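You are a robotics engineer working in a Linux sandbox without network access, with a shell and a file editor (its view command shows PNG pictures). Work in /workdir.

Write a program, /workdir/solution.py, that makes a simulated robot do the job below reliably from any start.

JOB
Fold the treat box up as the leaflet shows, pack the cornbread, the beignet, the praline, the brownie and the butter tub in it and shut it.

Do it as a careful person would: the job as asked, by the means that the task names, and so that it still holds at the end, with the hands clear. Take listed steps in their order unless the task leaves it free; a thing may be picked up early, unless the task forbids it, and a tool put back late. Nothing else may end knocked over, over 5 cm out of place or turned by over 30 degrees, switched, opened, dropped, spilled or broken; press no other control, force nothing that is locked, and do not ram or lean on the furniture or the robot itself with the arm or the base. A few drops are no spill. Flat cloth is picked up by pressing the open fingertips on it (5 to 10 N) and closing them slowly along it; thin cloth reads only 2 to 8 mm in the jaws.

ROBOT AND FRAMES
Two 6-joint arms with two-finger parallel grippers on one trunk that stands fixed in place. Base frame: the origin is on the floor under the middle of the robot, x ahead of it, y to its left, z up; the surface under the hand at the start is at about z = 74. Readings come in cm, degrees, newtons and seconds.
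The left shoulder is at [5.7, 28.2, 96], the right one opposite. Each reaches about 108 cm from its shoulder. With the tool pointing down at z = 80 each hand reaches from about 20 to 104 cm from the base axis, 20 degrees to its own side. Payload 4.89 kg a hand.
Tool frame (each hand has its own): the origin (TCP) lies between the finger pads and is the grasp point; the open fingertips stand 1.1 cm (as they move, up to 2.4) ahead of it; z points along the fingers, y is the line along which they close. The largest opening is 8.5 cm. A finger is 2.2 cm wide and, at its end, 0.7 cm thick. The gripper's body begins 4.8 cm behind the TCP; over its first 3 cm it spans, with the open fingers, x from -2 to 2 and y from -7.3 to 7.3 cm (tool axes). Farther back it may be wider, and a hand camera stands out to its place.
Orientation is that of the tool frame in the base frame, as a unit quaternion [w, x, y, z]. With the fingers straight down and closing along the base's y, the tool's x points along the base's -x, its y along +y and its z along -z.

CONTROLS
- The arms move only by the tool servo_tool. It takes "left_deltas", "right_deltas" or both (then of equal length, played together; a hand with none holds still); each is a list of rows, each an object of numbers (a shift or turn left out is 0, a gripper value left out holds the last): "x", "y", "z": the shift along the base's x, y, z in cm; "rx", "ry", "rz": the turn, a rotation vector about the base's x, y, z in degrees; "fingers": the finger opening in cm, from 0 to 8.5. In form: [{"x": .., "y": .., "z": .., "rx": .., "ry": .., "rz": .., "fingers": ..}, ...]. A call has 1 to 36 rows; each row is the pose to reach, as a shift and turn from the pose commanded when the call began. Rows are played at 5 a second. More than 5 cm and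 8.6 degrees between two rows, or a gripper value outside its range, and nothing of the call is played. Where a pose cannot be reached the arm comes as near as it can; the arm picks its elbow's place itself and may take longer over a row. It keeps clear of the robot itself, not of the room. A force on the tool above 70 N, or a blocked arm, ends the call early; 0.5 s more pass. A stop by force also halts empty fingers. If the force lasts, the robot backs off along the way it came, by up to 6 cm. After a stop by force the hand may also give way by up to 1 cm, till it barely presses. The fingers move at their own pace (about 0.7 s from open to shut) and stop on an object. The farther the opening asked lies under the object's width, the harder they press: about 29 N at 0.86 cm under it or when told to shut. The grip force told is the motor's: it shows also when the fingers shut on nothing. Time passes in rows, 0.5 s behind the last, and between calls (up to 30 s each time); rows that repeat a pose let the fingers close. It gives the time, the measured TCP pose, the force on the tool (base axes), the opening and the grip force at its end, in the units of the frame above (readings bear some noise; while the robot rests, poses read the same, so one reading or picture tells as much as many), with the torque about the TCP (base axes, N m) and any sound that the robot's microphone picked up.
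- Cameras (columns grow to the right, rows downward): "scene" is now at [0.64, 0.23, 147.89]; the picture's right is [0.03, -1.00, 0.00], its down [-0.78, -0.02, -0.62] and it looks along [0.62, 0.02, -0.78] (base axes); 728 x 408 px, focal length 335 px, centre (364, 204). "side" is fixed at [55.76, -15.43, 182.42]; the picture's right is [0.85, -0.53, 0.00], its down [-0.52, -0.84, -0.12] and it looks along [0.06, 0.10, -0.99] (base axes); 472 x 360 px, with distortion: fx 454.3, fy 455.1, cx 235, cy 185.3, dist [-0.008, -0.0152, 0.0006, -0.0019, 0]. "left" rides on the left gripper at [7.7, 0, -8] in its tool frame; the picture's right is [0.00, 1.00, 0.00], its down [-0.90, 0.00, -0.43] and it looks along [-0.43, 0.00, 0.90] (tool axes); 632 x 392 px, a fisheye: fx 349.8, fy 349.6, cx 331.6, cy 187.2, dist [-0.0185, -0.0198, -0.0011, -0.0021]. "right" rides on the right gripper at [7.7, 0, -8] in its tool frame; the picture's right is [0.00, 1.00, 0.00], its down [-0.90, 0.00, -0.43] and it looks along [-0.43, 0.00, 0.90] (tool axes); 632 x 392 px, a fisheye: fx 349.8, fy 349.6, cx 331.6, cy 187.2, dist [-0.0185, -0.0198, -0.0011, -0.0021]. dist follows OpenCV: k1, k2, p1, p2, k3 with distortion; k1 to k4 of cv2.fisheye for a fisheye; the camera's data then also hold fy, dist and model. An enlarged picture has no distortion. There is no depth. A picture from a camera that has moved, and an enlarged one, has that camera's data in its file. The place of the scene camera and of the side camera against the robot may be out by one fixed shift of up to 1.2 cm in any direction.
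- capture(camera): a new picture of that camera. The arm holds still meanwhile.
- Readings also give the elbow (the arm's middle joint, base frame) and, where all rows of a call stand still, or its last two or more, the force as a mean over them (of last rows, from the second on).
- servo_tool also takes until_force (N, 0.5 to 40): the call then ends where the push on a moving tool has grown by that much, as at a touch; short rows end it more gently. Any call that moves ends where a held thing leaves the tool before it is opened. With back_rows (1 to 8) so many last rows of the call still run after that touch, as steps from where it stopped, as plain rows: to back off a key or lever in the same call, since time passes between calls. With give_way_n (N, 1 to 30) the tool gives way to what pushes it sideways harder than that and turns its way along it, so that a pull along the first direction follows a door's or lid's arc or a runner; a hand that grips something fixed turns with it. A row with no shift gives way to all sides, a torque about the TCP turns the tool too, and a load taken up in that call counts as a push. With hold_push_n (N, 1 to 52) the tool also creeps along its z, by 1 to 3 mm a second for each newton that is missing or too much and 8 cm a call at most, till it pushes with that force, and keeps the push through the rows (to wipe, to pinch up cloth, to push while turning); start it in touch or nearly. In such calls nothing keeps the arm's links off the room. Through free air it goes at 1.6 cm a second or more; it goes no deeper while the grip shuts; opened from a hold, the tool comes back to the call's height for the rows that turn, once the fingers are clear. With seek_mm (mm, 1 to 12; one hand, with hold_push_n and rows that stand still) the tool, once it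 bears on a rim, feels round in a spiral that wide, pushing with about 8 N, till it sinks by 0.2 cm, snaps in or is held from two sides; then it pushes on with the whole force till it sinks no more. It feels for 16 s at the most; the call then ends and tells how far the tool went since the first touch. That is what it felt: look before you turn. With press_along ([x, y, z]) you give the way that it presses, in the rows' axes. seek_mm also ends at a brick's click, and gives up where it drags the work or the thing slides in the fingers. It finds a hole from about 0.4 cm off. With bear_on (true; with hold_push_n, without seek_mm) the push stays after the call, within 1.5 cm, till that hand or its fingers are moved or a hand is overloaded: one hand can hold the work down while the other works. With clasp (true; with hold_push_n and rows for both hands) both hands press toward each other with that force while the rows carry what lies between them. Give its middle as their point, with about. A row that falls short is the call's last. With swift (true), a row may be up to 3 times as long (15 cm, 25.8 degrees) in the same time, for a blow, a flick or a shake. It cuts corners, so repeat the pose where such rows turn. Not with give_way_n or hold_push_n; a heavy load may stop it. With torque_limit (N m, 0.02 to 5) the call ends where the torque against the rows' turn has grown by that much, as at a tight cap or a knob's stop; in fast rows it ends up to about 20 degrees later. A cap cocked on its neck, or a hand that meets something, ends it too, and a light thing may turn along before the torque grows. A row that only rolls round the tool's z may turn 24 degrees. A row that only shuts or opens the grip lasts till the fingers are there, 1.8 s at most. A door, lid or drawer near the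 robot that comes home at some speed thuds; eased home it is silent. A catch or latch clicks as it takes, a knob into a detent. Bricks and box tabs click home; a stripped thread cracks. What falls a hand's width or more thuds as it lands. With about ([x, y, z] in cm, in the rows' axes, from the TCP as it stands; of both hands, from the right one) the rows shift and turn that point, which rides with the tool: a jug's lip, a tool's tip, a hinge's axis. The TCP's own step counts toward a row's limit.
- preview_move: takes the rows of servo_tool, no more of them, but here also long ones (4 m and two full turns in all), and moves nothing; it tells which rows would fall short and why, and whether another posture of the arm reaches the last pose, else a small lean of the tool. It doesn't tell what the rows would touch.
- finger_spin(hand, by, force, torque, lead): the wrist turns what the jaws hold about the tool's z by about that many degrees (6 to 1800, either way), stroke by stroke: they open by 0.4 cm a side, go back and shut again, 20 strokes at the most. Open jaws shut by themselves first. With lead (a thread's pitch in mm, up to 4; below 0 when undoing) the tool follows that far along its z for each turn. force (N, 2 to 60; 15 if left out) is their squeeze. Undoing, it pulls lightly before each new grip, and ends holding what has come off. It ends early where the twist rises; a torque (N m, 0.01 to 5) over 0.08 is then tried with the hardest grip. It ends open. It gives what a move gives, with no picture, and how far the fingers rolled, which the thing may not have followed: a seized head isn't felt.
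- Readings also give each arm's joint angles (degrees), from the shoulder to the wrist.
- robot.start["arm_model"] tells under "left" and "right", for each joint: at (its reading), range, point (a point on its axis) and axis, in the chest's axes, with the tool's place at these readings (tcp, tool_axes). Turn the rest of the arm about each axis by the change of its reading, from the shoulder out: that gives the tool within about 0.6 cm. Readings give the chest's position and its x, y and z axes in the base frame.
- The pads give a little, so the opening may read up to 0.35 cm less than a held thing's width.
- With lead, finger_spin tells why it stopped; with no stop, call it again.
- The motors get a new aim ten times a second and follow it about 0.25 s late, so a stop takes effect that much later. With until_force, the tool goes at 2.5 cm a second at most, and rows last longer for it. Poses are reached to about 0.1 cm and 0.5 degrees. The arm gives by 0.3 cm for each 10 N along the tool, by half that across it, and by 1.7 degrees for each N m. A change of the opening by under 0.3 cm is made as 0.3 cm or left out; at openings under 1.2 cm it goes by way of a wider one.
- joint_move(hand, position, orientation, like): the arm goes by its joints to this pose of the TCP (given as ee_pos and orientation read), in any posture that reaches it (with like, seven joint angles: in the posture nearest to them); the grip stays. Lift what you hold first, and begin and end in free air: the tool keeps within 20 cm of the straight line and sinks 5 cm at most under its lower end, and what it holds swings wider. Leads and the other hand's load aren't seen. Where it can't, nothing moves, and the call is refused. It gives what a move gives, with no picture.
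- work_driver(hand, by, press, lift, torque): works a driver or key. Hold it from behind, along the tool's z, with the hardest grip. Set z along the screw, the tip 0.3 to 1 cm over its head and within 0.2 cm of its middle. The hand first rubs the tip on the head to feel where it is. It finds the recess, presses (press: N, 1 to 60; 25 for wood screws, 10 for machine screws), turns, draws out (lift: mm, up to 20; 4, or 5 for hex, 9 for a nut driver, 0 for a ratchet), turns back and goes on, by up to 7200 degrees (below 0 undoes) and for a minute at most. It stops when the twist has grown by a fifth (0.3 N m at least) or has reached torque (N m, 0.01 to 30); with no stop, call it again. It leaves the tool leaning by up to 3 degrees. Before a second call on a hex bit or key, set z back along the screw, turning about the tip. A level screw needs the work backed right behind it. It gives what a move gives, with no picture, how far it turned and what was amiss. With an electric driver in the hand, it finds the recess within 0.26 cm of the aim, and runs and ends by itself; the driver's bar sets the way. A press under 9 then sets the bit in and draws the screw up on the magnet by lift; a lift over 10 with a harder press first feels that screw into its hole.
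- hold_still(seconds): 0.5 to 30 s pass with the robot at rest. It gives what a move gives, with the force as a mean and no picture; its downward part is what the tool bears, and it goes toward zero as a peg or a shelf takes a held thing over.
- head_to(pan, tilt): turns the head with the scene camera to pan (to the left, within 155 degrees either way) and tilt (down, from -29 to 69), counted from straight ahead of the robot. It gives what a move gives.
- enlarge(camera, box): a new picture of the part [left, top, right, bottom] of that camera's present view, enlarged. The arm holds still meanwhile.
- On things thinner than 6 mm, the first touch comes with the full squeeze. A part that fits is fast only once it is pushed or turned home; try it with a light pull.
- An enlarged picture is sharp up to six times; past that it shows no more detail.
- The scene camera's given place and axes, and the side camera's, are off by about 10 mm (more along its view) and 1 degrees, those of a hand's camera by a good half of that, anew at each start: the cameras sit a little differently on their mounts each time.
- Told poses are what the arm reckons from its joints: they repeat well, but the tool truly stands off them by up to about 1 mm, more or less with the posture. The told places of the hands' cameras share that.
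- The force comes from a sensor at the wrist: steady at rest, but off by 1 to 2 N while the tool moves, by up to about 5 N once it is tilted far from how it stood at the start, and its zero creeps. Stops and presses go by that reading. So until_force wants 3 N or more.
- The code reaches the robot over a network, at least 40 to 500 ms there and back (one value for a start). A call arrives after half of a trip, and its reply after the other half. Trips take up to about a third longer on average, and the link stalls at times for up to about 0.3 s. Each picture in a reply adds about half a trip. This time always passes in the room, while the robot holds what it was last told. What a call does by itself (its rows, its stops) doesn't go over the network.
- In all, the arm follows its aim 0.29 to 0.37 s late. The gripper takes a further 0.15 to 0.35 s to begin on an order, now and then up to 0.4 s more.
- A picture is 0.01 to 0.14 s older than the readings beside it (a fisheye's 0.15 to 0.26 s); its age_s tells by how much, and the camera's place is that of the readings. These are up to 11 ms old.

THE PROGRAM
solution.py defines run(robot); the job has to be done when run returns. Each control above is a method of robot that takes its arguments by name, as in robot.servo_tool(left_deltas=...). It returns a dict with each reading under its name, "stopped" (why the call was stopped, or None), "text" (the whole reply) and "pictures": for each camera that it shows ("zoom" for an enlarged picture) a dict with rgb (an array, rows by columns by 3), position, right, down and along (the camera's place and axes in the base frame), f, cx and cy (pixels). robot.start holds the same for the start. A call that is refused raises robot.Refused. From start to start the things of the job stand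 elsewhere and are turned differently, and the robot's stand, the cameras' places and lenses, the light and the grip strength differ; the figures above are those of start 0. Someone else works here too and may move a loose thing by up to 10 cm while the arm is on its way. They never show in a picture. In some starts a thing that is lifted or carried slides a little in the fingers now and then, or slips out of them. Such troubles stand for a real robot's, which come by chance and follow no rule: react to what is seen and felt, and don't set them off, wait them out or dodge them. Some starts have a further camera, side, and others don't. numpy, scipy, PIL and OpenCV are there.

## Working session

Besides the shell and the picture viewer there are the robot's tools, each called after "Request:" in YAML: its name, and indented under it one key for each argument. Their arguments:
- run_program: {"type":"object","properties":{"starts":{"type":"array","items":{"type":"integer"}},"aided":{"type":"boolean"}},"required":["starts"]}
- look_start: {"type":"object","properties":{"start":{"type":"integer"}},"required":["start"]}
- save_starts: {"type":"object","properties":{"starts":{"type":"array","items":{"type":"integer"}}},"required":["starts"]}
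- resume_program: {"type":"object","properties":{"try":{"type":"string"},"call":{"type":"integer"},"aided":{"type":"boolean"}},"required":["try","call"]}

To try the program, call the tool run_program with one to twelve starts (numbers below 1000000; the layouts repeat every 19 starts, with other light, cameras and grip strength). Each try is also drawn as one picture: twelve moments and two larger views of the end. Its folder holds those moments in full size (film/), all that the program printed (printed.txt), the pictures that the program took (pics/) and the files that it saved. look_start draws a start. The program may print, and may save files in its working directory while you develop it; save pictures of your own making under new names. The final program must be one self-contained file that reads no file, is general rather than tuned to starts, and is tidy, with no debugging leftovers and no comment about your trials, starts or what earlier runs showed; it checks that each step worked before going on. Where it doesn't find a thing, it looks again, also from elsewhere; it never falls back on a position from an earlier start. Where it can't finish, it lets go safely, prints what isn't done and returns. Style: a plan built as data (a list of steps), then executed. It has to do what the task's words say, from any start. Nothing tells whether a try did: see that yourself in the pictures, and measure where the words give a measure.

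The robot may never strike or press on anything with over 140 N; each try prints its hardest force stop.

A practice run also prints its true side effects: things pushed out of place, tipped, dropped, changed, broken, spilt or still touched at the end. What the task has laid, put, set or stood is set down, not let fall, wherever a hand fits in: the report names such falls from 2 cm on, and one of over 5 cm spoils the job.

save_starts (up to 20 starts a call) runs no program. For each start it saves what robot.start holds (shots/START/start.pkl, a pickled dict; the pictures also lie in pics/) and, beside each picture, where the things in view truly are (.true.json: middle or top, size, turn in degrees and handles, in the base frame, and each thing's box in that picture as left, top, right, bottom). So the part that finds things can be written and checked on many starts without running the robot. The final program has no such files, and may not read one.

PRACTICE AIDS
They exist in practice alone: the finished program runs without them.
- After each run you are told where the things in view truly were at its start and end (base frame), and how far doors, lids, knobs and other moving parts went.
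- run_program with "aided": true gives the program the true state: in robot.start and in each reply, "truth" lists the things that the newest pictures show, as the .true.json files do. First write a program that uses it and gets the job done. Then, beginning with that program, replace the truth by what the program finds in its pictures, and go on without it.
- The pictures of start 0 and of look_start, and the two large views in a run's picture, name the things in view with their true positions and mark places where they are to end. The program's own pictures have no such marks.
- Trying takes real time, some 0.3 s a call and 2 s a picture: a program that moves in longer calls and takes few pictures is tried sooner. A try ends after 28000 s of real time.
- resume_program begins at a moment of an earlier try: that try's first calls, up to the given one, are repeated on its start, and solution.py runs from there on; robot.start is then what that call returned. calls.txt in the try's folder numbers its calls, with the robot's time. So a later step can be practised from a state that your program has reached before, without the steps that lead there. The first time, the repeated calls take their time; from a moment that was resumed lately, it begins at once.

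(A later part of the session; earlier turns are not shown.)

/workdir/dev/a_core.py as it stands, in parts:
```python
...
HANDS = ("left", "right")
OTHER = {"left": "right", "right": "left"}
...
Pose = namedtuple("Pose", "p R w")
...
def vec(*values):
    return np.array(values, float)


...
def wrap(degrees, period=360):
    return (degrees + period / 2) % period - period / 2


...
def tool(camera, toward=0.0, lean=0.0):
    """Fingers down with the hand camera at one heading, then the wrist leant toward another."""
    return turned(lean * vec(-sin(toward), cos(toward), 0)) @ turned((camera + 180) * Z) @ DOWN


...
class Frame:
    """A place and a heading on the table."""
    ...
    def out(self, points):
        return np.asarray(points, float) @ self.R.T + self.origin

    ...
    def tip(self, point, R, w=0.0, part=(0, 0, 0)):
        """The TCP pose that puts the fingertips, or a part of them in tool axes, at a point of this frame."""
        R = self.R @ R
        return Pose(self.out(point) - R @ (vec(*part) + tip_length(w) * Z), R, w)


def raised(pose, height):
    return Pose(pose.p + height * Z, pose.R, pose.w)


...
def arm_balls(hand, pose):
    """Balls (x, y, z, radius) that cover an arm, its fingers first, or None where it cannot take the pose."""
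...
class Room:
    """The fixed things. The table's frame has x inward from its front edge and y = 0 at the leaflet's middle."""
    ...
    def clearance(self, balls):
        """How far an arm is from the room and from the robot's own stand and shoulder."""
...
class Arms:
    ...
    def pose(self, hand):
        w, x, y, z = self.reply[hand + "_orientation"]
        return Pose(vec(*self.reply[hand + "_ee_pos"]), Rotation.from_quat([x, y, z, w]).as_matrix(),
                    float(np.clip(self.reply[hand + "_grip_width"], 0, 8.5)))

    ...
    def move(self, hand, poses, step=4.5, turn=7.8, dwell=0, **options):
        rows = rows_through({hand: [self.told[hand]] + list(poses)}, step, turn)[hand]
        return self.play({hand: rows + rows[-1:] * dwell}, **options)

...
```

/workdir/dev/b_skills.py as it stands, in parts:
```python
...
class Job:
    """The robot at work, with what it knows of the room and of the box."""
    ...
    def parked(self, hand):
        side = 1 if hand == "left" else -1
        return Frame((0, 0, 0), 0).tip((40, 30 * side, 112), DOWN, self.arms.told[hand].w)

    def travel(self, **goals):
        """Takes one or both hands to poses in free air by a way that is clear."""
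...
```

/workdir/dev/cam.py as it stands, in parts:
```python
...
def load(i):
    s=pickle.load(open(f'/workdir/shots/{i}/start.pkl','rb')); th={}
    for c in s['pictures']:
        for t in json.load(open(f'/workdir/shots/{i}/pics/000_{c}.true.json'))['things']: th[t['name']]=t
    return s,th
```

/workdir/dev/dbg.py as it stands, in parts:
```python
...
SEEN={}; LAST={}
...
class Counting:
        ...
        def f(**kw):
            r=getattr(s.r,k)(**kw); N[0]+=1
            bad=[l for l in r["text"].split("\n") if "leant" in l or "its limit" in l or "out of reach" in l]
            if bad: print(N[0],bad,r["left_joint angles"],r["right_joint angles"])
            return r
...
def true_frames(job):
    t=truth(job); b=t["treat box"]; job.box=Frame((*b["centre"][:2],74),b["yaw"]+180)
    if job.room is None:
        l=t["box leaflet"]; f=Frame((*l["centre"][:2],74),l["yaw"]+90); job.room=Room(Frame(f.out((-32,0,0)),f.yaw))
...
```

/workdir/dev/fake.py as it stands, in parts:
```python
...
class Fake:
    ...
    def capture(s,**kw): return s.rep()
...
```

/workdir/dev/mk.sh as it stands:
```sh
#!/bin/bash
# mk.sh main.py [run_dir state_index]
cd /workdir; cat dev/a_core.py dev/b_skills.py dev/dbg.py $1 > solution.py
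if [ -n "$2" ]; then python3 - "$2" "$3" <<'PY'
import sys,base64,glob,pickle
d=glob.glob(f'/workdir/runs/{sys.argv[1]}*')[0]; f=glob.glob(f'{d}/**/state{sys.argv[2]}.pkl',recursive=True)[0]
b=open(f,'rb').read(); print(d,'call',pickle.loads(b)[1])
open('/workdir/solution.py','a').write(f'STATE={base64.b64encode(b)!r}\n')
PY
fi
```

```bash
cd /workdir; for r in 033 034 035; do echo == $r; cat runs/$r*/printed.txt | cut -c1-170 | head -60; done | head -120; cat runs/002_start0/pics/010_zoom.json; python3 -c "
import pickle
s=pickle.load(open('shots/3/start.pkl','rb')); print(s['text'])"
```

```text
== 033
== 0 fold_side ['far'] at call 0
  stance 1.2 right cam-180 lean13@-180 hold[-2.  4.] cam60 lean25@60
#40 t61 TROUBLE the card's edge slips off the fingers box[-1.41  0.15  0.1 ] -2/0 F [-1.4 -0.   0.9] [-0.2 -0.6 -0.2]
== 034
== 0 fold_side ['far'] at call 0
  stance 1.2 right cam-180 lean13@-180 hold[-2.  4.] cam60 lean25@60
#12 t24 lifted box[-0.1 -0.   0.1] -1/0 fs=59 F [-6.3  1.9 20.4] [ 3.3 -0.8  2. ]
#14 t34 far side box[-0.1 -0.1  0.1] -1/0 fbe=-64 ffe=-64 fs=159 F [-6.   1.6 20.2] [3.  0.2 5. ]
#15 t35 done box[-0.1 -0.1  0.1] -1/0 fbe=-33 ffe=-33 fs=92 F [-5.5  1.5 20.8] [ 0.  -0.2 -0.1]
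== 1 fold_side ['near'] at call 15
  stance 2.0 left cam-0 lean13@0 hold[ 2. -4.] cam180 lean25@-0
#45 t84 lifted box[0.39 0.12 0.1 ] 0/0 ns=59 F [-3.3  0.5  2.3] [ 1.8 -0.8 20.2]
#47 t92 near side box[0.39 0.12 0.1 ] 0/0 nbe=-56 nfe=-56 ns=157 F [-2.4  0.4  6.2] [ 2.  -0.9 20. ]
#48 t94 done box[0.39 0.12 0.1 ] 0/0 nbe=-28 nfe=-28 ns=91 F [-0.1  0.1  0.3] [ 2.1 -1.1 19.8]
== 2 fold_ear ['near', 'back'] at call 48
  stance 2.0 right cam80 lean0@-180 hold[0. 2.] cam60 lean25@60
#56 t119 held box[ 0.01 -0.1   0.1 ] -1/0 nbe=155 ns=84 F [-4.8  1.7 19. ] [ 0.7 -0.6 -0.1]
#57 t124 let box[ 0.01 -0.1   0.1 ] -1/0 nbe=91 F [-4.3  1.3 19.2] [ 0.3 -0.7 -0.1]
#59 t127 nudged box[ 0.01 -0.1   0.1 ] 0/0 ns=92 F [-3.7  1.9 19.4] [-1.6  0.5 -0.2]
#60 t129 done box[ 0.01 -0.1   0.1 ] 0/0 F [-2.9 -0.2 19.1] [ 0.6 -0.1 -0.6]
== 3 fold_ear ['far', 'back'] at call 60
  stance 2.0 right cam-80 lean0@-180 hold[-3.  2.] cam180 lean25@180
#69 t155 held box[0.  0.  0.1] 0/0 fbe=154 fs=85 F [-2.3  0.6 20.6] [-0.1 -0.6  0.2]
#70 t159 let box[0.  0.  0.1] 0/0 fbe=90 F [-2.3  0.4 20.7] [ 0.4 -0.5 -0.1]
#72 t163 nudged box[0.  0.  0.1] -1/0 fs=92 F [-2.7  0.5 20.8] [ 6.5 -0.4 -0.9]
#73 t164 done box[0.  0.  0.1] -1/0 F [-2.2  0.6 20.5] [ 0.4 -0.2 -0.1]
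== 4 fold_ear ['near', 'front'] at call 73
  stance 2.0 left cam-80 lean0@-180 hold[-0. -2.] cam-90 lean25@-90
#82 t190 held box[0.1  0.01 0.1 ] 0/0 nfe=154 ns=83 F [0.  0.4 0.6] [-3.3  0.3 20.9]
#83 t194 let box[0.1  0.01 0.1 ] 0/0 nfe=91 F [ 0.   1.1 -0.3] [-3.   0.1 21. ]
#85 t198 nudged box[0.1  0.01 0.1 ] 0/0 ns=92 F [-0.9  0.5  0.1] [-3.   0.2 20.9]
#86 t200 done box[0.1  0.01 0.1 ] 0/0 F [-0.   0.5  0.2] [-3.1  0.2 20.6]
== 5 fold_ear ['far', 'front'] at call 86
  stance 0.8 right cam80 lean0@-180 hold[-3. -2.] cam180 lean25@180
#94 t229 held box[ 0.01 -0.1   0.1 ] 0/0 ffe=154 fs=86 F [-0.2  1.3 19. ] [-0.  -0.1  0.2]
#95 t233 let box[ 0.01 -0.1   0.1 ] 0/0 ffe=91 F [-0.2  1.6 19.1] [ 0.5 -0.2 -0.3]
#97 t237 nudged box[ 0.01 -0.1   0.1 ] 0/0 fs=92 F [-0.8  1.6 19.4] [ 4.8  0.3 -1.2]
#98 t238 done box[ 0.01 -0.1   0.1 ] 0/0 F [-0.5  1.2 18.8] [ 0.8 -0.2 -0.3]
== 6 raise_front [] at call 98
  stance 1.9 left cam90 lean13@-90 hold[-0. -4.] cam-150 lean12@-150
#112 t265 lifted box[ 0.11 -0.09  0.1 ] 0/0 wt=5 F [-0.1  1.1  0.1] [-2.2 -2.5 19.1]
#121 t282 lifted box[ 0.11 -0.09  0.1 ] 0/0 fw=43 iw=20 wt=32 F [-0.3  1.8  1.1] [-1.3 -2.6 18.8]
#122 t285 up box[ 0.11 -0.09  0.1 ] 0/0 fw=88 iw=12 wt=21 F [-0.1  1.5  0.6] [-1.3 -2.4 19.5]
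#123 t287 done box[ 0.11 -0.09  0.1 ] 0/0 iw=7 wt=14 F [-0.4  1.   0.2] [-1.5 -2.5 19.6]
== 7 tuck_front [] at call 123
  stance 1.7 left cam-0 lean0@-180 hold[ 0. -3.] cam-90 lean25@-90
#128 t298 held box[0.  0.  0.1] 0/0 fw=42 F [ 0.   0.8 -0.2] [-3.9 -0.6 15.4]
#129 t301 pushed box[0.  0.  0.1] 0/0 fw=89 iw=9 wt=18 F [0.1 1.5 1. ] [-4.5 -0.1 19.3]
#130 t303 (5.2, 7.8, 4.6) box[0.  0.  0.1] 0/0 iw=17 wt=31 F [0.4 2.6 1.1] [-4.6 -0.4 19.2]
#131 t305 (4.3, 6.6, 4.5) box[0.  0.  0.1] 0/0 iw=19 wt=51 F [0.6 2.  2.1] [-4.4 -0.2 19.1]
#132 t306 (4, 5.6, 4.3) box[0.  0.  0.1] 0/0 wt=70 F [-0.8  1.   2.8] [-4.2 -0.3 18.7]
#133 t308 (4, 4.8, 3.9) box[0.  0.  0.1] 0/0 iw=18 wt=84 F [0.2 1.  3. ] [-4.1 -0.7 19.2]
#134 t309 (4.2, 3.6, 3.5) box[0.  0.  0.1] 0/0 wt=101 F [ 0.5 -0.6  2.7] [-4.1 -0.3 19. ]
#135 t310 (4.9, 2.4, 2.75) box[0.  0.  0.1] 0/0 iw=40 wt=103 F [-1.3 -0.2  2.5] [-4.2 -0.4 19. ]
#136 t312 (5.9, 1.5, 1.7) box[0.  0.  0.1] 0/0 iw=59 F [-1.9  0.8 10.4] [-2.5  0.1 20.4]
#137 t314 (7.22, 1.3, 0) box[0.  0.  0.1] 0/0 ffe=90 iw=68 nfe=90 wt=96 F [-3.  -7.4 14.4] [-2.3  0.6 20.2]
#138 t316 pinched 1.52 box[0.  0.  0.1] 0/0 iw=70 wt=95 F [-2.5 -7.6 13.4] [-2.3  0.6 20.2]
#141 t318 done box[0.  0.  0.1] 0/0 fw=52 iw=38 wt=57 F [-0.   0.4  0.1] [-2.7  0.4 20.8]
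== 035
== 7 tuck_front [] at call 123
  stance 1.7 left cam-0 lean0@-180 hold[ 0. -3.] cam-90 lean25@-90
#128 t298 held box[0.  0.  0.1] 0/0 fbe=90 ffe=91 fs=91 fw=42 iw=7 nbe=91 nfe=91 ns=91 F [0.2 0.5 0. ] [-3.6 -0.4 15.7]
#129 t302 pushed box[0.  0.  0.1] 0/0 fw=89 iw=9 wt=18 F [-0.3  1.3  1. ] [-4.2 -0.2 19.1]
#131 t308 (4.5, 2.2, 3.15) 3.15 box[0.  0.  0.1] 0/0 fw=90 iw=37 wt=103 F [-0.2 -0.1  2.6] [-3.8 -0.4 19.2]
#132 t309 (5.0, 1.6, 2.6) 2.69 box[0.  0.  0.1] 0/0 iw=48 F [ 0.2 -0.9  1.7] [-3.7 -0.3 19.2]
#133 t311 (5.5, 1.6, 2.1) 2.12 box[0.  0.  0.1] 0/0 iw=55 F [-0.9 -1.2  0.3] [-3.6 -0.1 19.2]
#134 t312 (6.0, 1.7, 1.6) 1.73 box[0.  0.  0.1] 0/0 ffe=90 fw=89 iw=64 nfe=90 wt=100 F [-0.4 -2.9 -0.5] [-3.3  0.  19.2]
#135 t314 (6.5, 1.85, 1.1) 1.31 box[0.  0.  0.1] 0/0 iw=87 wt=83 F [ 0.5 -3.3 -0.2] [-2.2  1.3 18.9]
#136 t316 (7.22, 2.0, 0) 0.64 box[-0.01  0.1   0.1 ] 1/0 iw=105 wt=75 F [ 0.5  1.4 -2.2] [-2.2  1.4 19. ]
#137 t318 pinched 0.64 box[0.  0.  0.1] 1/0 F [ 0.6  2.6 -3.4] [-2.1  0.9 19. ]
#139 t322 done box[0.  0.  0.1] 1/0 iw=97 wt=82 F [ 0.3  0.2 -0.1] [-2.4  0.1 20.9]
== 8 shift [] at call 139
#145 t338 done box[0.1 0.  0.1] 0/0 F [-0.3  0.7  0. ] [ 0.8 -0.4 -0.7]
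== 9 fold_wing ['far'] at call 145
  stance 2.0 right cam180 lean13@-180 hold[ -2. -17.] cam90 lean25@90
#157 t361 lifted box[ 0.2 -0.1  0.1] 0/0 fwg=62 F [-4.8  1.7 19.5] [3.5 0.1 1.4]
#159 t370 far wing box[ 0.2 -0.1  0.1] 0/0 fwg=156 F [-4.8  1.  19.5] [ 1.9 -0.5  0.9]
#159 t370 TROUBLE the far wing did not come along box[ 0.2 -0.1  0.1] 0/0 F [-4.8  1.  19.5] [ 1.9 -0.5  0.9]
{"position": [49.82, -17.27, 112.67], "right": [-0.0002, 1.0, -0.0008], "down": [0.9024, 0.0005, 0.4308], "along": [0.4308, -0.0006, -0.9024], "f": 502.0, "cx": 319.4, "cy": 235.3, "age_s": 0.197}t: 0.0
left_ee_pos: [49.46, 39.94, 99.02]
left_orientation: [-0.001, -0.001, 1.0, -0.001]
left_wrist_force: [0.0, 0.0, 0.0]
left_wrist_torque: [0.0, 0.0, 0.0]
left_grip_width: 8.53
left_finger_force: 0.1
left_joint angles: [-15.3, -6.5, 0.0, 118.9, 112.3, 89.9, -15.2]
left_elbow: [1.59, 40.1, 138.19]
right_ee_pos: [65.59, -20.93, 106.52]
right_orientation: [-0.001, 0.0, 1.0, 0.0]
right_wrist_force: [0.0, 0.0, 0.0]
right_wrist_torque: [0.0, 0.0, 0.0]
right_grip_width: 8.53
right_finger_force: 0.1
right_joint angles: [7.2, 17.8, 0.0, 80.5, 98.3, 90.0, 7.2]
right_elbow: [18.8, -39.71, 136.49]
chest position: [0.01, 0.0, 95.99]
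chest axes: [[1.0, 0.0, 0.0], [0.0, 1.0, 0.0], [0.0, 0.0, 1.0]]
head pan, tilt: [-8.2, 61.9]
```

```bash
cd /workdir; f=$(grep -l "heard" runs/*/printed.txt); echo $f; for g in $f; do grep -B8 -A3 "heard" $g | cut -c1-200; done; cat dev/e6.py dev/e7.py dev/e8.py | head -70
```

```text
runs/036_start5/printed.txt
  stance 2.0 right cam90 lean13@90 hold[0. 0.] cam30 lean25@30
#201 t468 bearing box[0.  0.1 0.1] 0/0 ffe=90 flap=108 fw=90 nfe=90 wt=83 F [-4.7  3.1 19.6] [ 1.6 -8.4 -0.6]
#202 t470 lifted box[0.1 0.2 0.1] 0/0 flap=113 lid=23 F [-2.5  6.3 19.6] [ 0.5 -7.1  1.3]
#203 t472 lifted box[0.1 0.2 0.1] 0/0 flap=102 lid=46 F [-2.3  5.5 19.9] [ 0.8 -1.2 -0.8]
#205 t480 up box[0.1 0.2 0.1] 0/0 F [-2.   4.7 19.4] [ 0.6 -1.  -0.5]
#206 t483 done box[0.1 0.2 0.1] 0/0 F [-2.   4.  18.9] [ 0.4 -0.2 -0.6]
== 13 shut_lid [] at call 206
  stance 2.0 right cam-90 lean8@-90 hold[0. 8.] cam90 lean25@90
#212 t500 up box[0.  0.  0.1] 0/0 iw=91 wt=88 F [-3.6  0.8 18.4] [ 0.5 -1.2 -0.1] heard: click, click
#213 t502 (90, 30) box[ 0.  -0.1  0.1] 0/0 F [-4.   0.6 18.8] [ 0.6 -0.8 -0.5]
#214 t503 (90, 45) box[ 0.  -0.1  0.1] 0/0 F [-3.5  0.3 18.8] [ 0.4 -0.8 -0.2]
#215 t505 (90, 55) box[ 0.  -0.1  0.1] 0/0 F [-3.5  0.7 18.5] [ 0.4 -1.  -0.1]
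def probe(self):
    works = [(at, [at(6, 8), at(6, 0)], h) for at, h in self.edge_pushes("inner wall", (0,))]
    stance = self.best_stance(works, holds(self.box, [(0, -4)]), [self.angles],("left",))
    hand, at0 = stance.hand, stance.work
    self.take_stance(stance, at0(6, 8))
    for lean,pre,slow in ((13,0.2,1),(13,0.4,1),(5,0.3,1),(5,0.3,0),(13,0.4,0)):
        at=lambda o,h: at0(o,h,(13-lean)/8)
        self.arms.move(hand,[at(6.3,2)])
        edge, height = self.find_edge(hand, at, 5.22); print("--",lean,pre,round(edge,2),round(height,2))
        def P(z): return at(edge-pre-5.45*(1-np.sqrt(1-(z/5.45)**2))*0.7,height+z)
        def show():
            a={t["name"][10:]:t.get("now") for t in self.arms.reply["truth"]}
            print("    tip",self.box.into(self.arms.fingertip(hand))[1:],"F",np.round(self.arms.force(hand)@self.box.R,1),a["front wall"],a["wall top"],a["inner wall"],self.box.into(truth(self)["treat box"]["centre"])[1].round(2))
        if slow:
            for z in (0,0.25,0.6,1.1): self.arms.move(hand,[P(z)],dwell=1); show()
        else:
            self.arms.move(hand,[P(0),P(0),P(0.3),P(0.7),P(1.1)],dwell=1); show()
        self.arms.move(hand,[at(6.3,1.2)])
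        self.arms.move(hand,[at(6.3,2),at(3,2),at(3,0.15),at(3,2)],step=1.5)
def run(robot):
    steps_run(robot,[("x",)]*6+[(probe,)])
def exp(self):
    name="far side"; length=WALL; radius=0.76*length
    def over(at, angles):
        return [at(radius * cos(a) + 0.09 * sin(a), 0.1 + radius * sin(a) - 0.09 * cos(a), np.clip((a - 55) / 70,0,1)) for a in angles]
    works = [(at, [at(length + 0.8, 8), at(length + 0.8, 0), *over(at, (90, 165))], h) for at, h in self.edge_pushes(name, (-4.5,4.5,0))]
    stance = self.best_stance(works, holds(self.box, [(-2,4),(-2,-4)]), [{name:a} for a in (100,125,165)])
    hand, at = stance.hand, stance.work
    self.take_stance(stance, at(length + 0.8, 8))
    self.lift_by_edge(hand, at, length, [(length * (cos(a) - 1), length * sin(a)) for a in (10, 16, 23, 31, 39, 47, 55)])
    A=self.arms
    def cycle(top,hold,low=50):
        A.move(hand, over(at, np.arange(72,top+1,12)), dwell=2); log(self,"at",top)
        if hold: A.reply=A.robot.hold_still(seconds=hold); log(self,"held",hold)
        A.move(hand, over(at, np.linspace(top,low,6)[1:]),dwell=1); log(self,"rest")
    cycle(120,0); cycle(120,0); cycle(120,5); cycle(120,20)
    A.reply=A.robot.hold_still(seconds=10); log(self,"waited")
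    cycle(144,0,60); cycle(144,10,60); cycle(144,0,60)
    for a in (80,85,90,95,100):
        A.move(hand, over(at,[a]),dwell=3); log(self,"stiff",a)
    A.move(hand, over(at,[60]),dwell=3); log(self,"rest")
def run(robot):
    steps_run(robot,[(exp,)])
def watch(job):
    look(job)
    for k in range(6):
        log(job,"wait"); job.arms.wait(2)
    P=Arms.play
    def pl(self,rows,**kw):
        n=max(map(len,rows.values()))
        if kw: return P(self,rows,**kw)
        for i in range(0,n,8):
            P(self,{h:r[i:i+8] for h,r in rows.items()}); log(job,[job.box.into(self.fingertip(h)) for h in HANDS])
    Arms.play=pl
    ts=Job.take_stance
    def t(self,*a):
        ts(self,*a); raise Trouble("end")
    Job.take_stance=t
    job.tuck_front()
def run(robot):
    steps_run(robot,[None]*7+[(watch,)])
```

```bash
cd /workdir; df -h . /tmp | cat; du -sh runs; free -g | head -2; cat > dev/e10.py <<'E'
SHOTS=[]
def snap(job,cam,tag,box=None):
    r=job.arms.robot.enlarge(camera=cam,box=box) if box else job.arms.robot.capture(camera=cam)
    if not box: job.arms.reply=r
    for t in r.get("truth",[]): SEEN[t["name"]]=t
    SHOTS.append(dict(cam=cam,tag=tag,zoom=bool(box),truth=r.get("truth"),poses={h:tuple(job.arms.pose(h)) for h in HANDS}))
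    pickle.dump(SHOTS,open("shots.pkl","wb"))
def view(point,camera,height):
    R=tool(camera,camera+180,15)
    return Pose(point+height*Z-R@vec(7.7,0,-8),R,8.5)
def run(robot):
    job=Job(Counting(robot)); A=job.arms
    for t in robot.start["truth"]: SEEN[t["name"]]=t
    if "box leaflet" not in SEEN: job.room=Room(Frame((30,24,74),0))
    true_frames(job); T=job.room.table
    for hand in ("right","left"):
        for d,y in ((0,-6.5),(75,-6.5),(-75,-6.5)):
            P=view(job.box.out((0,y,0)),T.yaw+180+d,38)
            c=job.room.clearance(arm_balls(hand,P))
            if c<1: print(hand,d,"no",c); continue
            try: job.travel(**{hand:P,OTHER[hand]:job.parked(OTHER[hand])})
            except Trouble as e: print(hand,d,e); continue
            A.move(hand,[P],dwell=1)
            snap(job,hand,"blank")
            if d==0: snap(job,hand,"blank",[130,0,530,300])
    job.travel(left=job.parked("left"))
    snap(job,"scene","scene")
    b=SEEN["teal cutting board"]
    P=view(vec(*b["centre"][:2],74.8),T.yaw+180,28); job.travel(left=P); A.move("left",[P],dwell=1); snap(job,"left","board")
    for n in ("cornbread","beignet","praline","butter tub","brownie"):
        for k in range(2):
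            t=SEEN[n]; f=Frame((*t["centre"][:2],74.8),T.yaw+wrap(t["yaw"]-T.yaw,90))
            P=f.tip((0,0,(9,3.3)[k]),tool(180),7)
            if k==0: job.travel(left=P)
            A.move("left",[P],dwell=1); snap(job,"left",n)
        A.move("left",[raised(P,6)])
E
dev/mk.sh dev/e10.py
```

```text
Filesystem      Size  Used Avail Use% Mounted on
/dev/vda        252G  1.8G   80G   3% /
/dev/vda        252G  1.8G   80G   3% /
313M	runs
               total        used        free      shared  buff/cache   available
Mem:               3           0           3           0           0           3
```

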